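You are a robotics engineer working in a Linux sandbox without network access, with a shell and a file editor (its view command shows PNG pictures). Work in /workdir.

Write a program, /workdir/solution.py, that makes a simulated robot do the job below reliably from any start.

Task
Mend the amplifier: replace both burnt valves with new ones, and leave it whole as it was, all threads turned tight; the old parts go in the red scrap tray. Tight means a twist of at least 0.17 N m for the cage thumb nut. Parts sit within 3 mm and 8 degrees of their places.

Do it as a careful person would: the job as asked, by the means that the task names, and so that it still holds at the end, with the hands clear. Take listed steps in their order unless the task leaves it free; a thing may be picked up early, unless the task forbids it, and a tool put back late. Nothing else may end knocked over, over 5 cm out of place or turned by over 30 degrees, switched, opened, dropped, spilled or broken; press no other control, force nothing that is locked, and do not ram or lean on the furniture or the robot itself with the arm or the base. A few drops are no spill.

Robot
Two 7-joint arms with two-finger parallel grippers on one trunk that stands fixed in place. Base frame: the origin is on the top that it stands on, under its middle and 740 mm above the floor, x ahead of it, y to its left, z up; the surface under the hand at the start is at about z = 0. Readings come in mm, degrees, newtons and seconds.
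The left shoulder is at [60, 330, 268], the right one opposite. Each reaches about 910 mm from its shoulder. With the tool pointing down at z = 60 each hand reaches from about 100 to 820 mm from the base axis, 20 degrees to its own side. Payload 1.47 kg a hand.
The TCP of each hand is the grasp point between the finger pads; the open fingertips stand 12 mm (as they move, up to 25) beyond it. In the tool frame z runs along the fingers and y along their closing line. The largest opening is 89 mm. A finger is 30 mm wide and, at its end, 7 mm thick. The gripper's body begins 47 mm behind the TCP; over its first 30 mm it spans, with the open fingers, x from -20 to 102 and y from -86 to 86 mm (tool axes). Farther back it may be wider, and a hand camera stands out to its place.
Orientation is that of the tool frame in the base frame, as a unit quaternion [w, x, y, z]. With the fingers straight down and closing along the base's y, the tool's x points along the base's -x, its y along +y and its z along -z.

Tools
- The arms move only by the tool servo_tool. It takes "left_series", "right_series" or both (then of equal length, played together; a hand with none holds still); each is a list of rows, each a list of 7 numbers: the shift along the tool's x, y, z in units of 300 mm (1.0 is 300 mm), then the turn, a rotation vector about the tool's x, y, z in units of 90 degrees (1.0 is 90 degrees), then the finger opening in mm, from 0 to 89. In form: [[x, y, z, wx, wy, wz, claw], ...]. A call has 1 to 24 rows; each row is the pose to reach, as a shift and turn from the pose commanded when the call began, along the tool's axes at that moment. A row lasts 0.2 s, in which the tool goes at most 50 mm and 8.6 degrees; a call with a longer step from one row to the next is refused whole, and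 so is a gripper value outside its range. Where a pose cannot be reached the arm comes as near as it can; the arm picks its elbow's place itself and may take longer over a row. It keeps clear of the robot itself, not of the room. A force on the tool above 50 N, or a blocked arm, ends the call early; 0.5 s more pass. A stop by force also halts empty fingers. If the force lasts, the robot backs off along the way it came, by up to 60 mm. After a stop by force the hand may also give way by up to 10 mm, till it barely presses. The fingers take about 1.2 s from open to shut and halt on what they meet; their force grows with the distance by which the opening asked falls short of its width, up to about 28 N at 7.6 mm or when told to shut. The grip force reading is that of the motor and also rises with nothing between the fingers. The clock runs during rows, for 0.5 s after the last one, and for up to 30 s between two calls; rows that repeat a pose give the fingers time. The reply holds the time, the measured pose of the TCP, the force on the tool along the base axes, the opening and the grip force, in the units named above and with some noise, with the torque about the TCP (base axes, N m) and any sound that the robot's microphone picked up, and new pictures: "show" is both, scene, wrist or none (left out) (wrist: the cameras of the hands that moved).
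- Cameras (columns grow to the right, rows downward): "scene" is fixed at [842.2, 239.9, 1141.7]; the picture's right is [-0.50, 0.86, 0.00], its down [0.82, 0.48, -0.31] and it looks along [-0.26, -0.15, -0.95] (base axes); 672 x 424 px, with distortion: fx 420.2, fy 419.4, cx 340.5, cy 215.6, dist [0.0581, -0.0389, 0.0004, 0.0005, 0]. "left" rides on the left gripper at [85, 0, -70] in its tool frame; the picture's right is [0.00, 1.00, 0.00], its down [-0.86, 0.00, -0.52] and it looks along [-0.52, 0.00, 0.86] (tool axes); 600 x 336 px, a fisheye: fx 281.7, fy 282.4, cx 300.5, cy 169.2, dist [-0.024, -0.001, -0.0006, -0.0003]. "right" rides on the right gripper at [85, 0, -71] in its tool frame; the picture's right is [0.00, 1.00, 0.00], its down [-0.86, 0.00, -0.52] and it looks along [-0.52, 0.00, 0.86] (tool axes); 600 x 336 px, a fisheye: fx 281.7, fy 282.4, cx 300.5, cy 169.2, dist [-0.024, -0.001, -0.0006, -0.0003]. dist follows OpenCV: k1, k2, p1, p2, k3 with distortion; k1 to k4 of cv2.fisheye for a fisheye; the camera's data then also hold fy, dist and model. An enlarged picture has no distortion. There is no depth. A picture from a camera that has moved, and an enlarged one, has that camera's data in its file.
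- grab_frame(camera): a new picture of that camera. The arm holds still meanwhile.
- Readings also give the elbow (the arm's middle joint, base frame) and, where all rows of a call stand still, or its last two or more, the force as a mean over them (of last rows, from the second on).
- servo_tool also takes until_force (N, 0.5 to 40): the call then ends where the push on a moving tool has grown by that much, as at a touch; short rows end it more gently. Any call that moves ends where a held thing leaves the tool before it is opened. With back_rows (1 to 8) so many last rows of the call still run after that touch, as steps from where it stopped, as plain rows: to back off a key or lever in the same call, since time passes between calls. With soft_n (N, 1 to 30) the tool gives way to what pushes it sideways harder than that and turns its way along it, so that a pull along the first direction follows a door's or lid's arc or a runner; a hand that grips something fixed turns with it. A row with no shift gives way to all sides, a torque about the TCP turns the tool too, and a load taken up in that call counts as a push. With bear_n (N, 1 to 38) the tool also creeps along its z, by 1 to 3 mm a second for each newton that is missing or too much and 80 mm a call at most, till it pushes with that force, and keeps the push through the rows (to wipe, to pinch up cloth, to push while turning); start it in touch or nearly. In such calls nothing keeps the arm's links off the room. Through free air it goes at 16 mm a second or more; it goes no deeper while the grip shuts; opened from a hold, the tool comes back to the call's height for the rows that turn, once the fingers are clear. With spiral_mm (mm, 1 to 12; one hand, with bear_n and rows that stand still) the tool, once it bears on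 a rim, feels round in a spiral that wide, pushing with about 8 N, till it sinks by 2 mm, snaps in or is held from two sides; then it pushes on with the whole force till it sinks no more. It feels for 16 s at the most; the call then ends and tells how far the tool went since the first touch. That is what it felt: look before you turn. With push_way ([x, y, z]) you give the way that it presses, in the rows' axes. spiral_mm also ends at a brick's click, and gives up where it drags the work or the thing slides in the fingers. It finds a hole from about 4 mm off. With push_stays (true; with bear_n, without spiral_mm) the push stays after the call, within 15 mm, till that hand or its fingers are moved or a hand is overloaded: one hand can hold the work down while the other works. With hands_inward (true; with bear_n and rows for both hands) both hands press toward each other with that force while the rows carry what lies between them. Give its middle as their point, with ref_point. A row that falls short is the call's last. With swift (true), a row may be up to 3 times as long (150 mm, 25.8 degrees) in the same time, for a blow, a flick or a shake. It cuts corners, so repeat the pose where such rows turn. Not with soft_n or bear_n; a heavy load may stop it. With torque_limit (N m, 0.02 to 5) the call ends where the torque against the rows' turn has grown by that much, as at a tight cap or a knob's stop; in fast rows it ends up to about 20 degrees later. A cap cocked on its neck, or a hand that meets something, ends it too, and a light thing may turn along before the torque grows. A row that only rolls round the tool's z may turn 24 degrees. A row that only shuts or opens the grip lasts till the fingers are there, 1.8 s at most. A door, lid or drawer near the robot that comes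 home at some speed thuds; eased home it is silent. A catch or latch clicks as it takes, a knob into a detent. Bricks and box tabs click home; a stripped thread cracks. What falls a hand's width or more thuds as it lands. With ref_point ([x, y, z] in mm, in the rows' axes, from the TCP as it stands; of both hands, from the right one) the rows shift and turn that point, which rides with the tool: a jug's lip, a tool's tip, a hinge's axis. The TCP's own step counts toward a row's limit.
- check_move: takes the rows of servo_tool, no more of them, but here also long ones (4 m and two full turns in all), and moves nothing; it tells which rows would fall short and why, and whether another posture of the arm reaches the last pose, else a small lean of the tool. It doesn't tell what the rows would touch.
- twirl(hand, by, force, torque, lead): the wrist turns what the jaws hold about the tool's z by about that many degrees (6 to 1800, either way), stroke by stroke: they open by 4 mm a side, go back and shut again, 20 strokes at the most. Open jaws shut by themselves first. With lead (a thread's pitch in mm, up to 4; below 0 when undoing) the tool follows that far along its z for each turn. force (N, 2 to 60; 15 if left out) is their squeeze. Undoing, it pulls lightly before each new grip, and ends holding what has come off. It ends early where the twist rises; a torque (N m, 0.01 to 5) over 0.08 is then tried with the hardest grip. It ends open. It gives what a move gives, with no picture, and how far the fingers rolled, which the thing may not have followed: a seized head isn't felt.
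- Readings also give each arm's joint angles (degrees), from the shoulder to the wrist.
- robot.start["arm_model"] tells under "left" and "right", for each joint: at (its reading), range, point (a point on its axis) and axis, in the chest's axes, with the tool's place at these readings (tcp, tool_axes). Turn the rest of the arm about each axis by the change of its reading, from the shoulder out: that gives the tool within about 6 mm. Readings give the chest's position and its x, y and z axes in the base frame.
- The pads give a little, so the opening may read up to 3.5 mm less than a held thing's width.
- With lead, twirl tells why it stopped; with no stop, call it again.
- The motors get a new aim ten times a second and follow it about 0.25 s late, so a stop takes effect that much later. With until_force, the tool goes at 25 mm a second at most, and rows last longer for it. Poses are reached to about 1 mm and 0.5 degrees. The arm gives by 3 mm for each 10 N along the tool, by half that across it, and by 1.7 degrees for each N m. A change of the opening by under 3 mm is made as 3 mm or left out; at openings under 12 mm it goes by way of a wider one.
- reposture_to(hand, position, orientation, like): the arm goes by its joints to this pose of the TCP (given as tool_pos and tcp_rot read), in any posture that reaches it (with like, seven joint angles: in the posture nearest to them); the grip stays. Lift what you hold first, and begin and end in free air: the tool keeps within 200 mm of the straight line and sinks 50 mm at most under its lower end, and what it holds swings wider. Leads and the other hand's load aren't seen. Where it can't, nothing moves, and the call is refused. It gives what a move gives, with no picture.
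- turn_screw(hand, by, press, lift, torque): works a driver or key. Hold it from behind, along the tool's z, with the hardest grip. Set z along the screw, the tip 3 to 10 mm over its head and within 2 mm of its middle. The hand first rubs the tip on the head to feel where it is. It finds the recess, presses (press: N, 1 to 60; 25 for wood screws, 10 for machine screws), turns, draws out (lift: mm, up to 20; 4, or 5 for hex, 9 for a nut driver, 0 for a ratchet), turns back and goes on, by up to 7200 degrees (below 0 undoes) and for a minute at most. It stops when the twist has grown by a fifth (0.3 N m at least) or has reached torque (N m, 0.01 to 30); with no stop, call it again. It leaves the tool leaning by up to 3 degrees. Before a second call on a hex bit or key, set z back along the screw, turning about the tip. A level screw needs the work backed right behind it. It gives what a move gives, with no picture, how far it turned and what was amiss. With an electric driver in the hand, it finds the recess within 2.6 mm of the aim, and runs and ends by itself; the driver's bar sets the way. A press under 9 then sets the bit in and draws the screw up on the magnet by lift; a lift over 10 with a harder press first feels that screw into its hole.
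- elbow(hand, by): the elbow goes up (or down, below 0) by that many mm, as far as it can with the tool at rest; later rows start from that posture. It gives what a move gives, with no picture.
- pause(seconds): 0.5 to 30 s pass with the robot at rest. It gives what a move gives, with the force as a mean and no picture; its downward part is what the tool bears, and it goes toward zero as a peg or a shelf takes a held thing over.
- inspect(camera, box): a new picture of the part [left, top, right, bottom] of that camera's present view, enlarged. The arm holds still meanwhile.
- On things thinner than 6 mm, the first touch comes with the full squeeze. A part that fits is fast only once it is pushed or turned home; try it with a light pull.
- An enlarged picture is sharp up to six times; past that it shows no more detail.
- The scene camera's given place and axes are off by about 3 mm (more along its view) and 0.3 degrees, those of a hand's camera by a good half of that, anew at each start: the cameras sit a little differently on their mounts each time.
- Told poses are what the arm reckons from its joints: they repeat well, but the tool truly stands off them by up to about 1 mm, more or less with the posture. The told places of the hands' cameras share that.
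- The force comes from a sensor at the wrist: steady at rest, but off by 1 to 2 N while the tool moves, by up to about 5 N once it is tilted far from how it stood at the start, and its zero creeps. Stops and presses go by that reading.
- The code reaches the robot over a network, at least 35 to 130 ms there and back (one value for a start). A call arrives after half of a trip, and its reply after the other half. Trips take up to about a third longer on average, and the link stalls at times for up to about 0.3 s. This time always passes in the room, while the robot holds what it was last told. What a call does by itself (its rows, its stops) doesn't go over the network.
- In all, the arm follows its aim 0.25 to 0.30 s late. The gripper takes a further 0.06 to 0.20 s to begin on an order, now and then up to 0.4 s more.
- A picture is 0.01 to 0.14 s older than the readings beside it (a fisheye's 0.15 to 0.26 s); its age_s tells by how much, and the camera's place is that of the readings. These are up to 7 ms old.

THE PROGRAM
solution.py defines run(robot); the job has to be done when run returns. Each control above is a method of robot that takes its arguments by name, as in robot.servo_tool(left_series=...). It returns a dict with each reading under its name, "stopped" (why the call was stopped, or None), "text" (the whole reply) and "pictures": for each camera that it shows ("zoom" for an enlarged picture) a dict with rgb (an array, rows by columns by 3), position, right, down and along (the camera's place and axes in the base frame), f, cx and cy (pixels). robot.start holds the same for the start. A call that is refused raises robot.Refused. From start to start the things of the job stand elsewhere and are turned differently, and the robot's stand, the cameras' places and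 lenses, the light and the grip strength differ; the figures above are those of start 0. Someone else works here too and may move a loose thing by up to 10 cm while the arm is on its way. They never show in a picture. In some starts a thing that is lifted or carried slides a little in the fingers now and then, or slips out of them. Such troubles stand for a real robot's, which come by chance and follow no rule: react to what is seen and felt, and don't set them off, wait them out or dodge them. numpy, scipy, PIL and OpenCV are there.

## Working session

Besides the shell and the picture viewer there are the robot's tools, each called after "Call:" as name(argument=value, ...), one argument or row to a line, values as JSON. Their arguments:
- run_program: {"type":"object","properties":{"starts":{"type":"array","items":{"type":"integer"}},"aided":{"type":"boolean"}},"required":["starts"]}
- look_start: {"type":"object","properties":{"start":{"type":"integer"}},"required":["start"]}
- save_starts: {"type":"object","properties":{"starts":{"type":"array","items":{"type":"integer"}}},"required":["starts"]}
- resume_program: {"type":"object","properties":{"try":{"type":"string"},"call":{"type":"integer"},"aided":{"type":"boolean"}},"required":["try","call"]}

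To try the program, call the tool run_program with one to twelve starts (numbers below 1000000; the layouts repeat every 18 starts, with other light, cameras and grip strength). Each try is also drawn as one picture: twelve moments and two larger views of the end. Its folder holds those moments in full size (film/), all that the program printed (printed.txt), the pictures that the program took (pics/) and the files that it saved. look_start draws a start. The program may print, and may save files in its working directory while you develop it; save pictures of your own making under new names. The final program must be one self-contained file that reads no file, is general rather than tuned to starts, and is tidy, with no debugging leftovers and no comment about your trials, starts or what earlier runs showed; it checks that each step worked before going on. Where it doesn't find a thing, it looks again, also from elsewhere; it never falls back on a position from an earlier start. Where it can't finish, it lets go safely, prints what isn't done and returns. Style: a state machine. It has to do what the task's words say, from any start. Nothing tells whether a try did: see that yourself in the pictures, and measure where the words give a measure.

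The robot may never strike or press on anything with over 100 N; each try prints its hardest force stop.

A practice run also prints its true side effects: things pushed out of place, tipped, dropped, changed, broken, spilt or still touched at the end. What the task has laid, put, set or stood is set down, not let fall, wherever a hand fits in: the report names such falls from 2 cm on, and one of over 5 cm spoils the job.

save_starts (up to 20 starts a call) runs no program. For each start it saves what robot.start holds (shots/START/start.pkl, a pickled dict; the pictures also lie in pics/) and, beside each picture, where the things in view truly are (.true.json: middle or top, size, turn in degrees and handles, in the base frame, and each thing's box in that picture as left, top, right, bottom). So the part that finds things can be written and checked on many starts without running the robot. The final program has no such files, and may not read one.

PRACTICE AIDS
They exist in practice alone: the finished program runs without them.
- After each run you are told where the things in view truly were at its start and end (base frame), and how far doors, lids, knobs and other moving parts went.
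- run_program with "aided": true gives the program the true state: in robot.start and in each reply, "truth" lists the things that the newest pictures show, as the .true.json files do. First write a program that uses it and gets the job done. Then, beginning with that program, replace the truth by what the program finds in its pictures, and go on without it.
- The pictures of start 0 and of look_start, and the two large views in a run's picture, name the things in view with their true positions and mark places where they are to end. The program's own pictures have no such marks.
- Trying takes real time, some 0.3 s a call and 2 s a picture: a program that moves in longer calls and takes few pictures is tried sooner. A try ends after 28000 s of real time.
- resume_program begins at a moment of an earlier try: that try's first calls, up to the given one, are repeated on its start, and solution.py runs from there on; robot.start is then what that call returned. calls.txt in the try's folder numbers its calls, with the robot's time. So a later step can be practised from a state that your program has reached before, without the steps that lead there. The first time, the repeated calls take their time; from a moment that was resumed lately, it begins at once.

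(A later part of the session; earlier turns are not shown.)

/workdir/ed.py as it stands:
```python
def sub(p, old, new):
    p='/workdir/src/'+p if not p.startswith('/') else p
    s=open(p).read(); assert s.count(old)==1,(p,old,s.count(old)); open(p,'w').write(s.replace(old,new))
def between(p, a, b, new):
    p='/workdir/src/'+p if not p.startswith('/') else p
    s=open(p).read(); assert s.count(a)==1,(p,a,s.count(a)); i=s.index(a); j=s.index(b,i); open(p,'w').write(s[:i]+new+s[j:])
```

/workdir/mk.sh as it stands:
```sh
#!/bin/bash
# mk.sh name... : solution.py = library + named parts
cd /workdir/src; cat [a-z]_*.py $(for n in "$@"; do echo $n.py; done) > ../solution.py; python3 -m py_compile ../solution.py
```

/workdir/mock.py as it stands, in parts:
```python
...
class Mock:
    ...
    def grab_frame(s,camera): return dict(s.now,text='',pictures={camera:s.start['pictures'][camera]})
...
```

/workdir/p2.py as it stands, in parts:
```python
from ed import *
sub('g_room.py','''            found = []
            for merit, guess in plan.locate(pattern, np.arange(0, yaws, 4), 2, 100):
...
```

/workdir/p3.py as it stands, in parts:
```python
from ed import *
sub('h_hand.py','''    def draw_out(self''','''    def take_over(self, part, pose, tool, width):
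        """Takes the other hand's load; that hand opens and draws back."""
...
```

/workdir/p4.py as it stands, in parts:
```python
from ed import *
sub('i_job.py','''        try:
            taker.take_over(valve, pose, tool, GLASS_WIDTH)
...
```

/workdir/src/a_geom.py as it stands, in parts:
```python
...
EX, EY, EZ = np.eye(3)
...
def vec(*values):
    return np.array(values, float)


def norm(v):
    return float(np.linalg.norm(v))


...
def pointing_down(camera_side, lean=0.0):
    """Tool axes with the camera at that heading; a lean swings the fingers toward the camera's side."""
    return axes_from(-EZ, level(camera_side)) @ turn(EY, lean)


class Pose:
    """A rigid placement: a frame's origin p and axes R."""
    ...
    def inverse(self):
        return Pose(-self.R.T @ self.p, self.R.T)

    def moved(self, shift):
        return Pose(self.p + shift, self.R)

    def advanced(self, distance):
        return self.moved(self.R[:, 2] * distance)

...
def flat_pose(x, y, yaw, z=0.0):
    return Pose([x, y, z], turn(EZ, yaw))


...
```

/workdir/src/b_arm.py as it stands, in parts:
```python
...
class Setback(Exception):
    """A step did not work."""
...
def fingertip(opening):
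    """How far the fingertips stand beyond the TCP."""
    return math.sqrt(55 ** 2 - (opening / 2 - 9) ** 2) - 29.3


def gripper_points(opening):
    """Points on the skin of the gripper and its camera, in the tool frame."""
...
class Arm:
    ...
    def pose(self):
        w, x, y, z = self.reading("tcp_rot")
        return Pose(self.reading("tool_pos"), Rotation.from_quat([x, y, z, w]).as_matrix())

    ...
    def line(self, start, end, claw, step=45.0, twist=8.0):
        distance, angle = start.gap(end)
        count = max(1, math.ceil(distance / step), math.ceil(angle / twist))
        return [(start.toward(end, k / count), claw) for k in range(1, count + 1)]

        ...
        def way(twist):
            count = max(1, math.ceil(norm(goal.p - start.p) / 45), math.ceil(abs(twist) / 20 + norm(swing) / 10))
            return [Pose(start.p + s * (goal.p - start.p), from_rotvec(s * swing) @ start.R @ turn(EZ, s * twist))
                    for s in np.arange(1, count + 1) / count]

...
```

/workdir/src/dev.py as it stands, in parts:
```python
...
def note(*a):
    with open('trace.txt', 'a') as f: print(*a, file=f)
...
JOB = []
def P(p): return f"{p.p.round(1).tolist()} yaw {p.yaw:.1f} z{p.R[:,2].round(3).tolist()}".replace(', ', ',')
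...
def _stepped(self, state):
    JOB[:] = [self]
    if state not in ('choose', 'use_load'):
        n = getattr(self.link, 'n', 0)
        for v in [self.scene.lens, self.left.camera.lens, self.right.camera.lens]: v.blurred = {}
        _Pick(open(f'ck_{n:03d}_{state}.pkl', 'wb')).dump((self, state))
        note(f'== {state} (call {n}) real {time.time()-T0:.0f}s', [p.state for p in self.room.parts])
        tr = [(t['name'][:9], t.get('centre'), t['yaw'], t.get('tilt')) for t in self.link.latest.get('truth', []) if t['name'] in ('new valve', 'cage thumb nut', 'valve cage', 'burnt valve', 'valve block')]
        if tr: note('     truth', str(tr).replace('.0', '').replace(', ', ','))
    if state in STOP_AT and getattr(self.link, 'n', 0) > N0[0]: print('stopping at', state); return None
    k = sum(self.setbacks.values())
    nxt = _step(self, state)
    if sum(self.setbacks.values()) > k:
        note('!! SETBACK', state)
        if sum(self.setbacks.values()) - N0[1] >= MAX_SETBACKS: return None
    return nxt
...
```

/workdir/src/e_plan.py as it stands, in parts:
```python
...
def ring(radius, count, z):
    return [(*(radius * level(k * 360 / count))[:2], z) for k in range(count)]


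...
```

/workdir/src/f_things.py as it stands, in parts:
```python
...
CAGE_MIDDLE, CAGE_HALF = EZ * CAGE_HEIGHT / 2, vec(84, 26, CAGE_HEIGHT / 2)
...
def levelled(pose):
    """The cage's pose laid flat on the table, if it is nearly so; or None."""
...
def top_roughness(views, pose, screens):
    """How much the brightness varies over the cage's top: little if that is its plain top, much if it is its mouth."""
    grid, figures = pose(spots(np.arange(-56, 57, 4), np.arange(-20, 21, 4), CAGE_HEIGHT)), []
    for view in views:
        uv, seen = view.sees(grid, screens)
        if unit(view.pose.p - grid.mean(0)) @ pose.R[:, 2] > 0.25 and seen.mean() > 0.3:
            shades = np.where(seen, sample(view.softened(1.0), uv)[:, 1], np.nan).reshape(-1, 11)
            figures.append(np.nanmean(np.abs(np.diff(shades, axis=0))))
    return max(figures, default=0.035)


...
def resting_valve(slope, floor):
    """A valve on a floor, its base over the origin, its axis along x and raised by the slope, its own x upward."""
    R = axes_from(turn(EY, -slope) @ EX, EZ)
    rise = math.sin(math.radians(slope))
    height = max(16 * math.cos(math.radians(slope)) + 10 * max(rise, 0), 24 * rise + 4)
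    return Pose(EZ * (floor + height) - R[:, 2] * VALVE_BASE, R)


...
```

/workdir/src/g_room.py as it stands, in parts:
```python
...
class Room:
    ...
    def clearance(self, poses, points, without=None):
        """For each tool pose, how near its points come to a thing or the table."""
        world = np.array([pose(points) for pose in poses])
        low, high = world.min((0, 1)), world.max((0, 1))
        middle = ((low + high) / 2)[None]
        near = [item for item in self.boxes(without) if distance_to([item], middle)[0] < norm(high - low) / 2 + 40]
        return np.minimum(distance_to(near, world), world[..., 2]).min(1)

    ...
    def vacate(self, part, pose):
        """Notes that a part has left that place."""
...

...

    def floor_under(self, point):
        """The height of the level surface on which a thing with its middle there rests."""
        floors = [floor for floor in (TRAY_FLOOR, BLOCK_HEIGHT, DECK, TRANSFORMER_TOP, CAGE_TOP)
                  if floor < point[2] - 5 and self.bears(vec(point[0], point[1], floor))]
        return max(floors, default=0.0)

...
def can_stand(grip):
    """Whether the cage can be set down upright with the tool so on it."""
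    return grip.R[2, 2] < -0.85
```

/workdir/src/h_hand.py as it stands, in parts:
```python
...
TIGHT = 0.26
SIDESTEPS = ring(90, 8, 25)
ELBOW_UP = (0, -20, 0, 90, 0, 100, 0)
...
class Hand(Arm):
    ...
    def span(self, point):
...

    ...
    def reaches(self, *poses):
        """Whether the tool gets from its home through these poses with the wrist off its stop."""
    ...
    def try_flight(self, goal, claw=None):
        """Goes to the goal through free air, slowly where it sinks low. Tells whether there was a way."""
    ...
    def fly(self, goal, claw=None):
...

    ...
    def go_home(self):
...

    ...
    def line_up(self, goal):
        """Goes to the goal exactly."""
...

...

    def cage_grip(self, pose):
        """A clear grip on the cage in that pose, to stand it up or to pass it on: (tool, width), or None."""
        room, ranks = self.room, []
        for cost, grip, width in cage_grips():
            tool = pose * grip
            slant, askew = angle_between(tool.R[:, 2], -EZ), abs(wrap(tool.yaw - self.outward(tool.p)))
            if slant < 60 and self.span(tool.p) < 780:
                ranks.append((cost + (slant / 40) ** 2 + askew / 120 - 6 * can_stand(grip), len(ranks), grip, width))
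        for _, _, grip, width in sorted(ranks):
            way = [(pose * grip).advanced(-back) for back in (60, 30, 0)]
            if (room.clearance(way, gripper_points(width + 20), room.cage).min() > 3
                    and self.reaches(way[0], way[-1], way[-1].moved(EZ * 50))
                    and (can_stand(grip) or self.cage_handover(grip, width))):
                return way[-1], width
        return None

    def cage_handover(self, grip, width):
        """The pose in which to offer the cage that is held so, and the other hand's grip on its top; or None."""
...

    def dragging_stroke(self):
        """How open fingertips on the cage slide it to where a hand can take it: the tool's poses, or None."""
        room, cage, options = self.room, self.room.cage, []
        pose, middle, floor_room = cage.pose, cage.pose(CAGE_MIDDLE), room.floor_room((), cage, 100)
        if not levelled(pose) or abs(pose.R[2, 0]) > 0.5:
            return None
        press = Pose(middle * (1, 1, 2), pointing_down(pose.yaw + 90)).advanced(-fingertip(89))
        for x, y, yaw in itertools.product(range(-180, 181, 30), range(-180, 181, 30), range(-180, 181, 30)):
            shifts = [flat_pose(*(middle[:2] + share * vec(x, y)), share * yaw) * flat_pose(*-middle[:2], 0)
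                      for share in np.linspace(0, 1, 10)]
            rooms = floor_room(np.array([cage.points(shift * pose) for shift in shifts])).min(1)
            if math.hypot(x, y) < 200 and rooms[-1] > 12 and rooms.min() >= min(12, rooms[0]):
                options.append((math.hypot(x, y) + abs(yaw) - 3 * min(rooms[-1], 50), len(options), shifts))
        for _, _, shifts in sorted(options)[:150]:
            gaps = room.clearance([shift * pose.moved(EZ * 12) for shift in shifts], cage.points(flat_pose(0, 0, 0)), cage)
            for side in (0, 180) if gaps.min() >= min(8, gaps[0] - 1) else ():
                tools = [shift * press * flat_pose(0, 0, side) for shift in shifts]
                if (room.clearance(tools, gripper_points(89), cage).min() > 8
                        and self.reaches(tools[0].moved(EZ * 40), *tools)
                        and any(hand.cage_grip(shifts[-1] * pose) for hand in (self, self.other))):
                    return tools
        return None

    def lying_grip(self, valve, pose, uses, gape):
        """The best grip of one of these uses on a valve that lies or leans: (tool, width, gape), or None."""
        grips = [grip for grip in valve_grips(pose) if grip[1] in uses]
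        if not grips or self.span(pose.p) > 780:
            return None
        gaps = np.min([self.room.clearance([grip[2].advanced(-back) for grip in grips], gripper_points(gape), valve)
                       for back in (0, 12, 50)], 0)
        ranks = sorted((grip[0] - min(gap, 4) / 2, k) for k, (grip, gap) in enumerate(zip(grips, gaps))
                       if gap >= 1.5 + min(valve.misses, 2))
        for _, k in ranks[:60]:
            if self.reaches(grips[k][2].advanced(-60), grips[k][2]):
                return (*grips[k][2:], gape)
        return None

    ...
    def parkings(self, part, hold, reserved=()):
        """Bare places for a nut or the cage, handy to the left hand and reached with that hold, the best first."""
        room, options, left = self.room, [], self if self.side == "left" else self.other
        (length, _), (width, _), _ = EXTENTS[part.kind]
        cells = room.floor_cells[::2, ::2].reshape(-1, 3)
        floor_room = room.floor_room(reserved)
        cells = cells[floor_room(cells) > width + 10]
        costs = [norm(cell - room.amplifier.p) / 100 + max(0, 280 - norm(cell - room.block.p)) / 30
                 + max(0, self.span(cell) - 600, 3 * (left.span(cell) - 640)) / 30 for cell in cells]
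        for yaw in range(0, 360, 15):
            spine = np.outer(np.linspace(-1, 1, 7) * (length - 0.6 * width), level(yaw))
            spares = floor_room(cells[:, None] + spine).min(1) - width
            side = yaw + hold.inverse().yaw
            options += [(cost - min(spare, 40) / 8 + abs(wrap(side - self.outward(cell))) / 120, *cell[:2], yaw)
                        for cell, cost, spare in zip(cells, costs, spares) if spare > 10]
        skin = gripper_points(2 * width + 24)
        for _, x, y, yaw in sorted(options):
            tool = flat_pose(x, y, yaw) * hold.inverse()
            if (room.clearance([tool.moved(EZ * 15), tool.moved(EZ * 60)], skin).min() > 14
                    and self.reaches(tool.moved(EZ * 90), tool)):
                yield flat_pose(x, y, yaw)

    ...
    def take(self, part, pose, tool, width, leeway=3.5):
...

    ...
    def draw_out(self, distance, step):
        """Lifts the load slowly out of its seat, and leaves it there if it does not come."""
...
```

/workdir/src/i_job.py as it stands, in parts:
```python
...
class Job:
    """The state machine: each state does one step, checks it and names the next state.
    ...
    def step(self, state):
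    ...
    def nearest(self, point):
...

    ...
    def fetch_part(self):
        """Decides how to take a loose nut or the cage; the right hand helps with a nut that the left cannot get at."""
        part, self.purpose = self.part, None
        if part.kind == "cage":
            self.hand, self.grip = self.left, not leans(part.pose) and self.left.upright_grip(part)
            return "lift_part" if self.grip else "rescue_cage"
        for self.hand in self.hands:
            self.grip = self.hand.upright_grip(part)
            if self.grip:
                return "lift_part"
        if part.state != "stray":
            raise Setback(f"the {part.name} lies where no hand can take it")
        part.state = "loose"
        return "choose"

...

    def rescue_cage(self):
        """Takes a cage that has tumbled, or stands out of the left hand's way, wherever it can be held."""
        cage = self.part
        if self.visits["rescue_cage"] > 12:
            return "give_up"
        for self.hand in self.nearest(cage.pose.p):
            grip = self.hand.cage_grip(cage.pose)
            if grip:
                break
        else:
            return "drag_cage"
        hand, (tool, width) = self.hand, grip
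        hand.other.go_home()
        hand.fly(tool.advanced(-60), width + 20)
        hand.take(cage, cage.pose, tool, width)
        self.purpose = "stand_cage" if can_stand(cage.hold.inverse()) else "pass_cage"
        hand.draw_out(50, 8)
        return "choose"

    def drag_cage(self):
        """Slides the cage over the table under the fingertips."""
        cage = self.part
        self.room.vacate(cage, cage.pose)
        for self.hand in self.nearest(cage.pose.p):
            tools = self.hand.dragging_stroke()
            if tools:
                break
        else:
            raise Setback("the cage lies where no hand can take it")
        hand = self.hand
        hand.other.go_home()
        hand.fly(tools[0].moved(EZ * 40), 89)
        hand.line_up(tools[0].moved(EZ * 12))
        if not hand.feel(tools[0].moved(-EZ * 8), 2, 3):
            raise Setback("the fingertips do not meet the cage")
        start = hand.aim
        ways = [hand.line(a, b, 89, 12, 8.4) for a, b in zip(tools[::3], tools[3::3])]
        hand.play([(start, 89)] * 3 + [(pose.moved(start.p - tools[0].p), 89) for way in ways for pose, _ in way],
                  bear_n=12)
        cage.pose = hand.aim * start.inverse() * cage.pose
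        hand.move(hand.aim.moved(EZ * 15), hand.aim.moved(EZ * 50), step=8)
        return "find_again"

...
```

View /workdir/v/m.png

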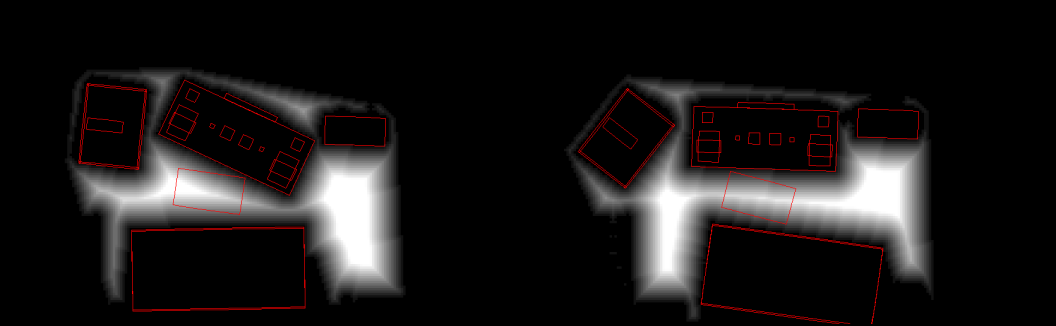

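```bash
cd /workdir; export OMP_NUM_THREADS=1; python3 - <<'EOF'
from ed import *
sub('h_hand.py','SIDESTEPS = ring(90, 8, 25)','SIDESTEPS = ring(90, 8, 25) + ring(70, 8, 90)')
sub('h_hand.py','''    def cage_grip(self, pose):
        """A clear grip on the cage in that pose, to stand it up or to pass it on: (tool, width), or None."""''','''    def rescue_grips(self, pose):
        """Clear grips on the cage in that pose, to stand it up or to pass it on: (tool, width), the best first."""''')
sub('h_hand.py','''                    and self.reaches(way[0], way[-1], way[-1].moved(EZ * 50))
                    and (can_stand(grip) or self.cage_handover(grip, width))):
                return way[-1], width
        return None
''','''                    and self.reaches(way[0], way[-1], way[-1].moved(EZ * 120))
                    and (can_stand(grip) or self.cage_handover(grip, width))):
                yield way[-1], width
''')
between('h_hand.py','    def dragging_stroke','    def lying_grip','''    def dragging_strokes(self):
        """Ways to slide the cage under open fingertips: the tool's poses, and the cage's pose at the end."""
        room, cage, skin = self.room, self.room.cage, gripper_points(89)
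        press = Pose(cage.pose(CAGE_MIDDLE) * (1, 1, 2), pointing_down(cage.pose.yaw + 90)).advanced(-fingertip(89))
        for shifts, side in itertools.product(room.slides(cage), (0, 180)):
            tools = [shift * press * flat_pose(0, 0, side) for shift in shifts]
            if room.clearance(tools, skin, cage).min() > 8 and self.reaches(tools[0].moved(EZ * 120), *tools):
                yield tools, shifts[-1] * cage.pose

''')
sub('g_room.py','''    def floor_under(self, point):''','''    def slides(self, part):
        """Clear ways for a part over the table, each a list of shifts; short ones to roomy places first."""
        floor_room, points, options = self.floor_room((), part, 100), part.points(part.pose), []
        middle, shares = flat_pose(*points.mean(0)[:2], 0), np.linspace(0, 1, 10)
        for x, y, yaw in itertools.product(range(-240, 241, 30), range(-240, 241, 30), range(-180, 181, 30)):
            spare = floor_room((middle * flat_pose(x, y, yaw) * middle.inverse())(points)).min()
            if spare > 12 and math.hypot(x, y) < 260 and (x or y or yaw):
                options.append((math.hypot(x, y) + abs(yaw) - 3 * min(spare, 50), x, y, yaw))
        for _, *way in sorted(options)[:400]:
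            shifts = [middle * flat_pose(*share * vec(*way)) * middle.inverse() for share in shares]
            spares = floor_room(np.array([shift(points) for shift in shifts])).min(1)
            gaps = self.clearance([shift.moved(EZ * 12) for shift in shifts], points, part)
            if spares.min() >= min(8, spares[0]) and gaps.min() >= min(8, gaps[0] - 1):
                yield shifts

    def floor_under(self, point):''')
between('i_job.py','    def rescue_cage(self):','''        hand.line_up(tools[0].moved(EZ * 12))''','''    def rescue_cage(self):
        """Takes a cage that has tumbled, or stands out of the left hand's way, wherever it can be held."""
        cage = self.part
        for self.hand in self.nearest(cage.pose.p):
            for tool, width in itertools.islice(self.hand.rescue_grips(cage.pose), 12):
                self.hand.other.go_home()
                self.hand.go_home()
                if self.hand.try_flight(tool.advanced(-60), width + 20):
                    self.hand.take(cage, cage.pose, tool, width)
                    self.purpose = "stand_cage" if can_stand(cage.hold.inverse()) else "pass_cage"
                    self.hand.draw_out(50, 8)
                    return "choose"
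        return "plan_drag"

    def plan_drag(self):
        """Seeks a way to slide the cage to where it can be taken, or else toward open table."""
        cage, strokes = self.part, []
        self.room.vacate(cage, cage.pose)
        if levelled(cage.pose) and abs(cage.pose.R[2, 0]) < 0.5 and self.visits["drag_cage"] < 6:
            for self.hand in self.nearest(cage.pose.p):
                for self.stroke, end in itertools.islice(self.hand.dragging_strokes(), 100):
                    if any(next(hand.rescue_grips(end), None) for hand in self.hands):
                        return "drag_cage"
                    strokes.append((norm(end(CAGE_MIDDLE) - cage.pose(CAGE_MIDDLE)), self.hand, self.stroke))
        if not strokes:
            raise Setback("the cage lies where no hand can take it")
        _, self.hand, self.stroke = max(strokes, key=lambda stroke: stroke[0])
        return "drag_cage"

    def drag_cage(self):
        hand, cage, tools = self.hand, self.part, self.stroke
        hand.other.go_home()
        hand.fly(tools[0].moved(EZ * 40), 89)
''')
sub('i_job.py','hand.line(a, b, 89, 12, 8.4)','hand.line(a, b, 89, 12.5, 8.58)')
sub('h_hand.py','''                 + max(0, self.span(cell) - 600, 3 * (left.span(cell) - 640)) / 30 for cell in cells]''','''                 + max(0, self.span(cell) - 600, 3 * (left.span(cell) - 640), 2 * (330 - left.other.span(cell))) / 30
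                 for cell in cells]''')
EOF
sed -i 's/for shifts, side in itertools.product(room.slides(cage), (0, 180)):/for shifts, side in ((shifts, side) for shifts in room.slides(cage) for side in (0, 180)):/' src/h_hand.py
timeout 570 python3 m9.py 11,1,2 7,3,1 11,3,1 5,3,1 13,3,1 11,3,0 $(for n in $(seq 0 17); do echo $n,3,4; done) 2>&1 | sed 's/rescue_cage/R/g; s/pass_cage/P/g; s/stand_cage/S/g; s/drag_cage/D/g;s/plan_drag/pl/g' | cut -c1-150
```

```text
11,1,2 [647.  78.] -21 OK 1s R(l,52) P S fit_cage []
7,3,1 [446. -92.] -157 OK 2s R pl Dr[446. -92.]-127 R(r,2) P S R(r,52) S fit_cage []
11,3,1 [727. 290.] -30 OK 17s R pl Dl[637.  50.]-0 R pl<9s> Dl[667. 200.]-0 R pl Dl[667. 230.]90 R(l,2) P S fit_cage []
pl: the cage lies where no hand can take it
5,3,1 [429. 137.] 172 FAIL 10s R pl Dl[399. 317.]-158 R pl Dl[429. 167.]172 R pl Dl[399. 317.]-158 R pl Dl[429. 167.]172 R pl Dl[399. 317.]-158 R pl D
13,3,1 [413.  84.] 165 OK 6s R pl Dr[ 383. -156.]165 R pl Dr[ 413. -246.]135 R(r,2) P S fit_cage []
11,3,0 [645. 187.] -164 OK 3s R pl Dl[675. 217.]-164 R(l,2) P S fit_cage []
0,3,4 [419. 519.] -51 OK 2s R pl Dl[389. 489.]-51 R(l,2) P S fit_cage []
1,3,4 [481. 232.] -19 OK 3s R pl Dl[451. 292.]41 R(l,2) P S fit_cage []
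2,3,4 [348.  79.] -180 OK 4s R pl Dl[ 438. -131.]-120 R(r,2) P S fit_cage []
3,3,4 [656. 144.] -26 OK 7s R pl Dl[656. 174.]64 R(l,2) P S fit_cage []
4,3,4 [278. 251.] 83 OK 5s R(l,2) P S fit_cage []
pl: the cage lies where no hand can take it
5,3,4 [456. 192.] 156 FAIL 12s R pl Dl[426. 222.]-174 R pl Dl[396. 312.]-174 R pl Dl[426. 192.]-174 R pl Dl[396. 312.]-174 R pl Dl[426. 192.]-174 R pl
6,3,4 [372. 104.] 169 OK 3s R pl Dl[402. 224.]139 R(l,2) P S fit_cage []
7,3,4 [409. -97.] 16 OK 2s R pl Dr[409. -97.]-14 R(r,2) P S R(r,52) S fit_cage []
8,3,4 [284. 457.] -106 OK 1s R(l,2) P S fit_cage []
9,3,4 [ 456. -203.] 65 OK 2s R(r,2) P S fit_cage []
10,3,4 [ 355. -170.] 27 OK 1s R(r,2) P S fit_cage []
11,3,4 [717. 115.] -127 OK 1s R(l,2) P S fit_cage []
12,3,4 [ 448. -116.] 113 OK 3s R pl Dr[ 388. -206.]113 R(r,2) P S fit_cage []
13,3,4 [399.  72.] -167 OK 6s R pl Dl[ 429. -168.]-167 R pl Dr[ 429. -198.]-137 R(r,2) P S fit_cage []
14,3,4 [467. 129.] -44 OK 2s R pl Dl[467. 159.]16 R(l,2) P S fit_cage []
15,3,4 [486. 190.] 139 OK 1s R(l,2) P S fit_cage []
16,3,4 [398.  99.] -175 OK 12s R pl Dl[ 458. -141.]-175 R pl Dr[ 398. -231.]125 R(r,2) P S fit_cage []
P: the right hand finds no way to [457. -55. 294.]
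17,3,4 [503.  51.] 27 FAIL 2s R pl Dl[473.  21.]-3 R(r,2) P [(17, 'right', array([545., -66.,  58.])), (17, 'right', array([541., -66.,  54.]))]
```

```bash
cd /workdir; export OMP_NUM_THREADS=1; python3 - <<'EOF'
from ed import *
between('h_hand.py','        for shifts, side in ((shifts','    def lying_grip','''        for shifts in room.slides(cage):
            for tools in ([shift * press * flat_pose(0, 0, side) for shift in shifts] for side in (0, 180)):
                if room.clearance(tools, skin, cage).min() > 8 and self.reaches(tools[0].moved(EZ * 120), *tools):
                    yield tools, shifts[-1] * cage.pose

''')
EOF
sed -n 104,136p src/c_view.py
cat > src/e23.py <<'EOF'


MAX_SETBACKS = 5
_fcs, _flc, _tr = fit_cage_shape, fit_loose_cage, top_roughness
def fit_cage_shape(*a):
    t = time.time(); r = _fcs(*a); note(f'      shape {r[1]:.2f} mid {r[0](CAGE_MIDDLE).round()} {P(r[0])} {time.time()-t:.0f}s'); return r
def top_roughness(*a):
    r = _tr(*a); note(f'      roughness {r:.3f} z {a[1].R[:,2].round(2)}'); return r
def fit_loose_cage(*a):
    r = _flc(*a); note('      cage', r and (r(CAGE_MIDDLE).round(1), P(r))); return r
def fresh_job(robot):
    start = dict(robot.start); start['pictures'] = {c: robot.grab_frame(camera=c)['pictures'][c] for c in ('scene', 'left', 'right')}
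    class R:
        def __getattr__(s, k): return start if k == 'start' else getattr(robot, k)
    job = Job(R()); JOB[:] = [job]; return job
def run(robot):
    job = fresh_job(robot); room = job.room
    SETUP(job, room)
    state = 'survey'
    while state:
        state = job.step(state)
def SETUP(job, room):
    room.cage.state, room.cage.pose = 'missing', flat_pose(400, -150, 100, 150)
    for p, at in zip(room.nuts, ((421, 281), (386, 199))): p.state, p.pose = 'loose', flat_pose(*at, 0)
    for p, at in zip(room.burnt, ((459, 425, 60), (518, 422, 60))): p.state, p.pose = 'scrapped', flat_pose(*at) * resting_valve(-2, 3)
    for p, s in zip(room.new, room.sockets): p.state, p.seat = 'mended', s
EOF
sed -i "s/_Pick(open(f'ck_{n:03d}_{state}.pkl', 'wb')).dump((self, state))/type(self.link.robot).__name__ == 'R' or _Pick(open(f'ck_{n:03d}_{state}.pkl', 'wb')).dump((self, state))/" src/dev.py; ./mk.sh dev e23
```

```text
class Camera:
    """The scene camera, or one that rides on an arm; error is how far it sits off its told place, in tool axes."""

    def __init__(self, link, name, arms):
        self.link, self.name, self.arms, self.arm = link, name, arms, arms.get(name)
        self.error, self.grey = np.zeros(3), None
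        self.lens = self.view_of(link.latest["pictures"][name])
        self.grey = self.lens.grey = self.lens.table_grey()
        self.mount = self.arm.pose.inverse() * self.lens.pose if self.arm else None

    def view_of(self, picture):
        screens = [box for arm in self.arms.values() for box in arm.shape(with_camera=arm is not self.arm)]
        view = View(picture, self.arm.pose if self.arm else None, screens, self.grey)
        return view.placed(view.pose.moved(view.tool.R @ self.error)) if self.arm else view

    def whole(self):
        return self.view_of(self.link.call("grab_frame", camera=self.name)["pictures"][self.name])

    def close_up(self, point, radius):
        """An enlarged picture of a ball round the point."""
        lens = self.lens.placed(self.arm.pose * self.mount) if self.arm else self.lens
        half = min(max(16.0, radius * lens.scale(point)), lens.size[0] / 2)
        middle = np.clip(lens.project(point), 16, lens.size - 16)
        box = np.r_[np.maximum(middle - half, 0), np.minimum(middle + half, lens.size)]
        return self.view_of(self.link.call("inspect", camera=self.name, box=[int(v) for v in box])["pictures"]["zoom"])

    def vantage(self, point, axes, distance, slant=18.0):
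        """The tool's pose with these axes that shows the point from that far, clear of the fingers."""
        ray = vec(-math.sin(math.radians(slant)), 0, math.cos(math.radians(slant)))
        return Pose(point - axes @ (self.mount.p + distance * ray), axes)
```

Call:
resume_program(
  try="038_start190",
  call=412,
  aided=true,
)

```text
start 190: the program ran to its end; ended at 1079 s after 195 calls; force stops 0; side effects: none; picture: runs/051_start190/film.png
truly, at the start (base frame, mm): amplifier chassis middle [503.0, 77.0, 77.0], turned 68.0 degrees; valve cage middle [497.0, 79.0, 96.0], turned 68.0 degrees; new valve middle [643.0, -322.0, 15.0], turned -29.0 degrees; new valve middle [492.0, -335.0, 15.0], turned -72.0 degrees; cage thumb nut middle [472.0, 16.0, 149.0], turned 68.0 degrees; cage thumb nut middle [522.0, 142.0, 149.0], turned 68.0 degrees; burnt valve middle [487.0, 55.0, 84.0], turned 68.0 degrees; burnt valve middle [506.0, 103.0, 84.0], turned 68.0 degrees; red scrap tray top [518.0, 426.0, 3.0], turned 82.0 degrees; amplifier leaflet middle [231.0, 126.0, 133.0], turned 93.0 degrees; valve block middle [599.0, -241.0, 12.0], turned 83.0 degrees
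truly, at the end (base frame, mm): amplifier chassis middle [502.0, 77.0, 77.0], turned 68.0 degrees; valve cage middle [497.0, 79.0, 96.0], turned 68.0 degrees; new valve middle [506.0, 103.0, 84.0], turned 68.0 degrees; new valve middle [487.0, 55.0, 84.0], turned 68.0 degrees; cage thumb nut middle [521.0, 142.0, 149.0], turned -84.0 degrees; cage thumb nut middle [471.0, 16.0, 149.0], turned -171.0 degrees; burnt valve middle [459.0, 425.0, 19.0], turned 150.0 degrees; burnt valve middle [518.0, 422.0, 18.0], turned -30.0 degrees; red scrap tray top [518.0, 426.0, 3.0], turned 82.0 degrees; green band t-shirt middle [412.0, -544.0, 46.0], its own corners (two of the hem, then the upper outer ends) [[313.0, -501.0, 2.0], [345.0, -519.0, 1.0], [315.0, -583.0, 30.0], [315.0, -569.0, 4.0]], the middle of its top edge [470.0, -565.0, 79.0], 13% lying open; orange jack plug middle [348.0, 446.0, 16.0], turned 1.0 degrees; orange jack plug middle [314.0, 446.0, 16.0], turned 0.0 degrees; red scrap tray middle [518.0, 426.0, 15.0], turned 82.0 degrees; blue jack plug middle [274.0, 446.0, 16.0], turned 178.0 degrees; blue jack plug middle [240.0, 446.0, 16.0], turned 1.0 degrees; orange patch cord middle [331.0, 564.0, 12.0]
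A thumb nut is turned tight with 0.29 N m.
A thumb nut is turned tight with 0.36 N m.
The amplifier is mended.
```

```bash
cd /workdir; grep -v "^#" runs/051_start190/trace.txt | grep -v "fit furnish\|fit <list\|truth" | cut -c1-170 | sed "s/\['loose', 'loose'.*//" | head -70
```

```text
== survey (call 0) real 10s 
== search_seats (call 11) real 53s 
== search_near (call 11) real 53s 
      likely cage [[292, -194, 0], [336, -214, 0], [352, -242, 0], [380, -230, 0], [304, -222, 0], [324, -186, 0], [364, -202, 0], [372, -266, 0]]
      shape 1.28 mid [ 331. -220.   27.] [311.7,-262.5,26.6] yaw 155.9 z[0.409,0.912,0.019] 0s
      shape 1.12 mid [ 331. -220.   27.] [311.9,-261.8,26.9] yaw 155.0 z[0.422,0.906,-0.001] 1s
     fit fit_loose_cage cage_edges sup 0.82 seen 1.00 moved [-0.1, -0.0, 0.0] 0.0deg -> [311.8,-261.9,26.0] yaw 155.0 z[0.423,0.906,-0.0]
      roughness 0.122 z [ 0.42  0.91 -0.  ]
      roughness 0.008 z [-0.42 -0.91  0.  ]
      cage (array([ 331.3, -220. ,   26. ]), '[350.9,-178.0,26.0] yaw 155.0 z[-0.423,-0.906,0.0]')
== measure (call 30) real 114s 
     fit mount_error post_outline sup 0.93 seen 1.00 moved [0.1, 0.7, -0.3] 0.0deg -> [519.6,143.1,142.2] yaw 67.9 z[0.0,0.0,1.0]
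     fit mount_error post_outline sup 0.94 seen 1.00 moved [-0.1, 0.3, -1.2] 0.0deg -> [521.5,141.7,141.3] yaw 67.9 z[0.0,-0.0,1.0]
     fit mount_error post_outline sup 0.71 seen 1.00 moved [0.9, 0.2, 5.9] 0.0deg -> [521.5,143.6,148.4] yaw 67.9 z[0.0,-0.0,1.0]
      mount_error [-0.63 -0.92  0.72]
     fit measure post_outline sup 0.82 seen 1.00 moved [0.3, 0.3, 0.0] 0.0deg -> [520.5,142.7,142.5] yaw 67.9 z[0.0,-0.0,1.0]
     fit measure post_outline sup 0.72 seen 1.00 moved [-0.2, -0.7, 0.0] 0.0deg -> [470.5,16.5,142.5] yaw 67.9 z[-0.0,-0.0,1.0]
== fetch_part (call 40) real 151s 
== rescue_cage (call 40) real 151s 
== pass_cage (call 51) real 197s 
     fit sight cage_outline sup 0.95 seen 1.00 moved [-0.9, 0.8, -1.2] 0.5deg -> [539.1,42.7,289.2] yaw -179.8 z[0.004,-0.909,0.417]
== stand_cage (call 62) real 257s 
== find_again (call 68) real 297s 
      shape 0.87 mid [ 363. -185.   46.] [363.0,-184.7,0.2] yaw -163.8 z[0.002,-0.005,1.0] 1s
      shape 0.70 mid [ 362. -184.   46.] [361.8,-184.3,0.1] yaw -165.2 z[0.0,-0.002,1.0] 1s
     fit fit_loose_cage cage_edges sup 0.85 seen 1.00 moved [0.4, -0.6, 0.0] 0.2deg -> [362.2,-185.0,0.0] yaw -164.9 z[0.0,-0.0,1.0]
      roughness 0.017 z [ 0. -0.  1.]
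      roughness 0.035 z [-0.  0. -1.]
      cage (array([ 362.2, -185. ,   46.3]), '[362.2,-185.0,0.0] yaw 15.1 z[0.0,-0.0,1.0]')
== fetch_part (call 82) real 337s 
== lift_part (call 82) real 337s 
     fit sight cage_outline sup 0.95 seen 1.00 moved [0.3, 0.2, -0.0] 0.1deg -> [362.6,-184.9,0.0] yaw 14.9 z[0.0,-0.0,1.0]
== fit_cage (call 88) real 358s 
     fit see_load cage_outline sup 0.87 seen 0.93 moved [-0.9, -0.4, -0.4] 0.6deg -> [494.6,79.9,171.0] yaw 68.1 z[-0.003,0.007,1.0]
== check_seat (call 97) real 406s 
     fit sight cage_outline sup 0.86 seen 1.00 moved [1.2, -0.9, -0.9] 0.0deg -> [496.7,78.7,49.1] yaw 68.4 z[0.0,0.0,1.0]
== fetch_part (call 98) real 407s 
== lift_part (call 98) real 410s 
     fit sight nut_outline sup 0.80 seen 1.00 moved [-0.3, 0.4, -0.0] 0.0deg -> [420.7,281.4,-0.0] yaw -0.0 z[0.0,0.0,1.0]
== fit_nut (call 104) real 437s ['held', 'loose', 'mended', 'scrapped', 'scrapped', 'mended', 'mended']
     fit see_load nut_outline sup 0.89 seen 1.00 moved [-0.3, 0.4, -1.8] 0.8deg -> [519.8,143.1,189.0] yaw 133.1 z[0.015,-0.007,1.0]
     fit fit_nut stud_outline sup 0.89 seen 1.00 moved [0.1, 0.1, -0.0] 0.0deg -> [520.7,142.9,142.5] yaw 68.4 z[-0.0,0.0,1.0]
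== screw_down (call 111) real 471s ['started', 'loose', 'mended', 'scrapped', 'scrapped', 'mended', 'mended']
== check_seat (call 142) real 690s ['mended', 'loose', 'mended', 'scrapped', 'scrapped', 'mended', 'mended']
     fit sight nut_outline sup 0.79 seen 1.00 moved [-0.3, -0.6, -1.0] 0.0deg -> [520.2,142.2,141.5] yaw 68.4 z[-0.0,0.0,1.0]
== fetch_part (call 143) real 691s ['mended', 'loose', 'mended', 'scrapped', 'scrapped', 'mended', 'mended']
== lift_part (call 143) real 693s ['mended', 'loose', 'mended', 'scrapped', 'scrapped', 'mended', 'mended']
     fit sight nut_outline sup 0.89 seen 1.00 moved [-1.0, -0.4, -0.0] 0.0deg -> [385.0,198.6,-0.0] yaw -0.0 z[-0.0,0.0,1.0]
== fit_nut (call 149) real 711s ['mended', 'held', 'mended', 'scrapped', 'scrapped', 'mended', 'mended']
     fit see_load nut_outline sup 0.94 seen 0.74 moved [-0.9, 0.8, -3.6] 1.5deg -> [470.3,16.3,187.1] yaw 147.5 z[0.018,-0.017,1.0]
     fit fit_nut stud_outline sup 0.88 seen 1.00 moved [0.4, -0.1, 0.0] 0.0deg -> [470.8,16.4,142.5] yaw 68.4 z[-0.0,0.0,1.0]
== tighten_nut (call 158) real 746s ['mended', 'started', 'mended', 'scrapped', 'scrapped', 'mended', 'mended']
     fit sight nut_outline sup 0.87 seen 1.00 moved [-0.2, -0.1, -0.0] 0.0deg -> [470.2,16.3,147.7] yaw 68.4 z[0.0,0.0,1.0]
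== screw_down (call 164) real 765s ['mended', 'started', 'mended', 'scrapped', 'scrapped', 'mended', 'mended']
== check_seat (call 189) real 987s ['mended', 'mended', 'mended', 'scrapped', 'scrapped', 'mended', 'mended']
     fit sight nut_outline sup 0.82 seen 1.00 moved [-0.2, 0.1, 1.0] 0.0deg -> [470.2,16.5,143.5] yaw 68.4 z[0.0,-0.0,1.0]
== finish (call 190) real 989s ['mended', 'mended', 'mended', 'scrapped', 'scrapped', 'mended', 'mended']
== report (call 192) real 996s ['mended', 'mended', 'mended', 'scrapped', 'scrapped', 'mended', 'mended']
```

View /workdir/runs/051_start190/film.png

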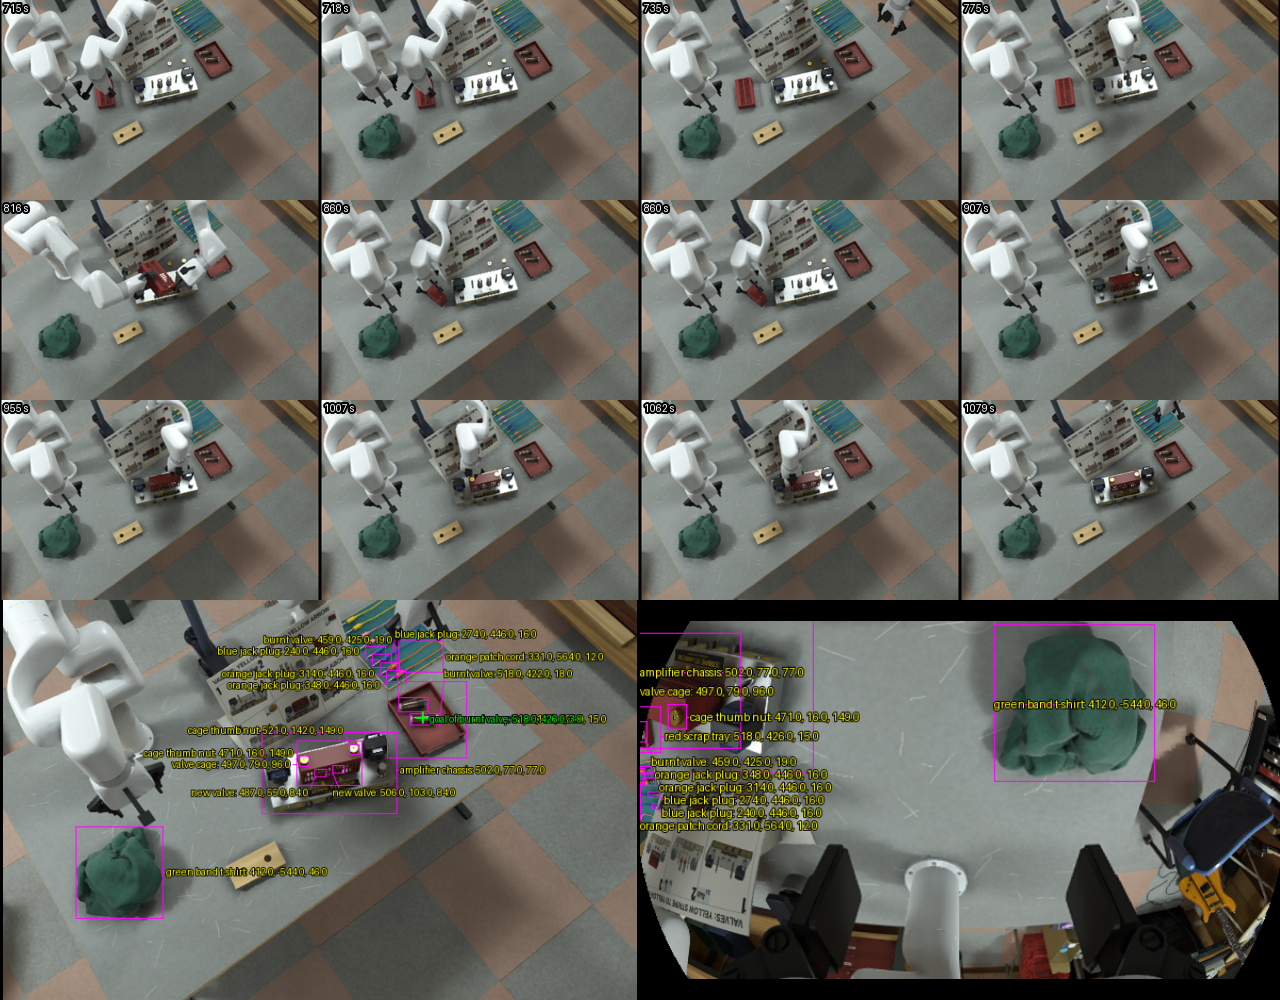

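```bash
cd /workdir; sed -i 's/return max(figures, default=0.035)/return max(figures, default=0.045)/' src/f_things.py; sed -n 90,100p runs/037_start174/calls.txt; python3 - <<'EOF'
s=open('/workdir/src/e23.py').read()
a=s.index('def SETUP')
s=s[:a]+'''STOP_AT = ('pull_valve',)
def SETUP(job, room):
    T = [t for c in ('scene', 'left') for t in job.link.robot.grab_frame(camera=c)['truth']]
    nuts = sorted({tuple(t['centre'][:2]) for t in T if t['name'] == 'cage thumb nut'}); print(nuts, [(t['centre'], t['yaw'], t['tilt']) for t in T if t['name'] == 'valve cage'][:1])
    room.cage.state, room.cage.pose = 'missing', flat_pose(400, -100, 171, 100)
    for p, at in zip(room.nuts, nuts * 2): p.state, p.pose = 'loose', flat_pose(*at, 0)
_rc = Job.rescue_cage
Job.rescue_cage = lambda self: _rc(self) if self.visits['drag_cage'] else 'plan_drag'
'''
open('/workdir/src/e24.py','w').write(s)
EOF
./mk.sh dev e24
```

```text
90 224.0 s inspect
91 226.6 s servo_tool
92 226.7 s inspect
93 226.8 s grab_frame
94 230.9 s servo_tool
95 233.2 s servo_tool
96 233.2 s inspect
97 235.8 s servo_tool
98 237.2 s reposture_to
99 237.2 s inspect
100 239.3 s servo_tool
```

Call:
resume_program(
  try="037_start174",
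  call=96,
  aided=true,
)

```text
start 174: the program ran to its end; ended at 290 s after 43 calls; force stops 0; side effects: none; picture: runs/052_start174/film.png
truly, at the start (base frame, mm): amplifier chassis middle [536.0, 140.0, 77.0], turned 82.0 degrees; valve cage middle [529.0, 140.0, 96.0], turned 82.0 degrees; new valve middle [590.0, -282.0, 15.0], turned -99.0 degrees; new valve middle [591.0, -75.0, 15.0], turned 91.0 degrees; cage thumb nut middle [520.0, 73.0, 149.0], turned 82.0 degrees; cage thumb nut middle [539.0, 208.0, 149.0], turned 82.0 degrees; burnt valve middle [526.0, 115.0, 84.0], turned 82.0 degrees; burnt valve middle [533.0, 166.0, 84.0], turned 82.0 degrees; red scrap tray top [565.0, 472.0, 3.0], turned 55.0 degrees; amplifier leaflet middle [274.0, 146.0, 133.0], turned 84.0 degrees; green band t-shirt middle [461.0, -494.0, 46.0], its own corners (two of the hem, then the upper outer ends) [[363.0, -451.0, 2.0], [395.0, -470.0, 1.0], [365.0, -534.0, 30.0], [365.0, -519.0, 4.0]], the middle of its top edge [520.0, -515.0, 79.0], 13% lying open
truly, at the end (base frame, mm): amplifier chassis middle [536.0, 140.0, 77.0], turned 82.0 degrees; valve cage middle [368.0, -128.0, 26.0], turned 171.0 degrees; new valve middle [590.0, -282.0, 15.0], turned -99.0 degrees; new valve middle [591.0, -75.0, 15.0], turned 91.0 degrees; cage thumb nut middle [661.0, 342.0, 6.0], turned 137.0 degrees; cage thumb nut middle [459.0, 379.0, 6.0], turned 99.0 degrees; burnt valve middle [526.0, 115.0, 84.0], turned 82.0 degrees; burnt valve middle [533.0, 166.0, 84.0], turned 82.0 degrees; red scrap tray top [565.0, 472.0, 3.0], turned 55.0 degrees; amplifier leaflet middle [274.0, 150.0, 133.0], turned 84.0 degrees; green band t-shirt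 middle [461.0, -494.0, 46.0], its own corners (two of the hem, then the upper outer ends) [[363.0, -451.0, 2.0], [395.0, -470.0, 1.0], [365.0, -534.0, 30.0], [365.0, -519.0, 4.0]], the middle of its top edge [520.0, -515.0, 79.0], 13% lying open; valve block middle [622.0, -183.0, 12.0], turned 88.0 degrees; red scrap tray middle [565.0, 472.0, 15.0], turned 55.0 degrees
[(459.0, 379.0), (661.0, 342.0)] [([368.0, -128.0, 26.0], 171.0, 90)]
stopping at pull_valve
```

```bash
cd /workdir; grep -v "^#" runs/052_start174/trace.txt | grep -v "fit furnish\|fit <list\|truth\|mount_error" | cut -c1-170 | sed "s/\['loose', 'loose'.*//" | head -30
```

```text
== survey (call 0) real 589s 
== search_seats (call 9) real 616s 
== search_near (call 9) real 616s 
      likely cage [[336, -116, 0], [372, -120, 0], [400, -144, 0], [420, -120, 0], [356, -148, 0], [304, -128, 0], [312, -96, 0], [428, -156, 0]]
      shape 1.21 mid [ 370. -127.   27.] [377.3,-81.8,27.3] yaw -9.6 z[-0.166,-0.986,-0.011] 0s
      shape 0.86 mid [ 369. -127.   25.] [360.8,-172.7,24.9] yaw 170.2 z[0.169,0.986,-0.0] 1s
     fit fit_loose_cage cage_edges sup 0.47 seen 0.96 moved [1.5, -3.2, -0.0] 0.3deg -> [362.3,-175.8,26.0] yaw 170.5 z[0.165,0.986,0.0]
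      roughness 0.031 z [0.16 0.99 0.  ]
      roughness 0.143 z [-0.16 -0.99 -0.  ]
      cage (array([ 369.9, -130.2,   26. ]), '[362.3,-175.8,26.0] yaw 170.5 z[0.165,0.986,0.0]')
== measure (call 28) real 683s 
     fit measure post_outline sup 0.90 seen 0.99 moved [-0.3, 0.2, 0.0] 0.0deg -> [538.6,208.5,142.5] yaw 82.0 z[-0.0,0.0,1.0]
     fit measure post_outline sup 0.78 seen 1.00 moved [0.4, -0.6, 0.0] 0.0deg -> [519.5,73.8,142.5] yaw 82.0 z[-0.0,0.0,1.0]
== pull_valve (call 38) real 714s 
```

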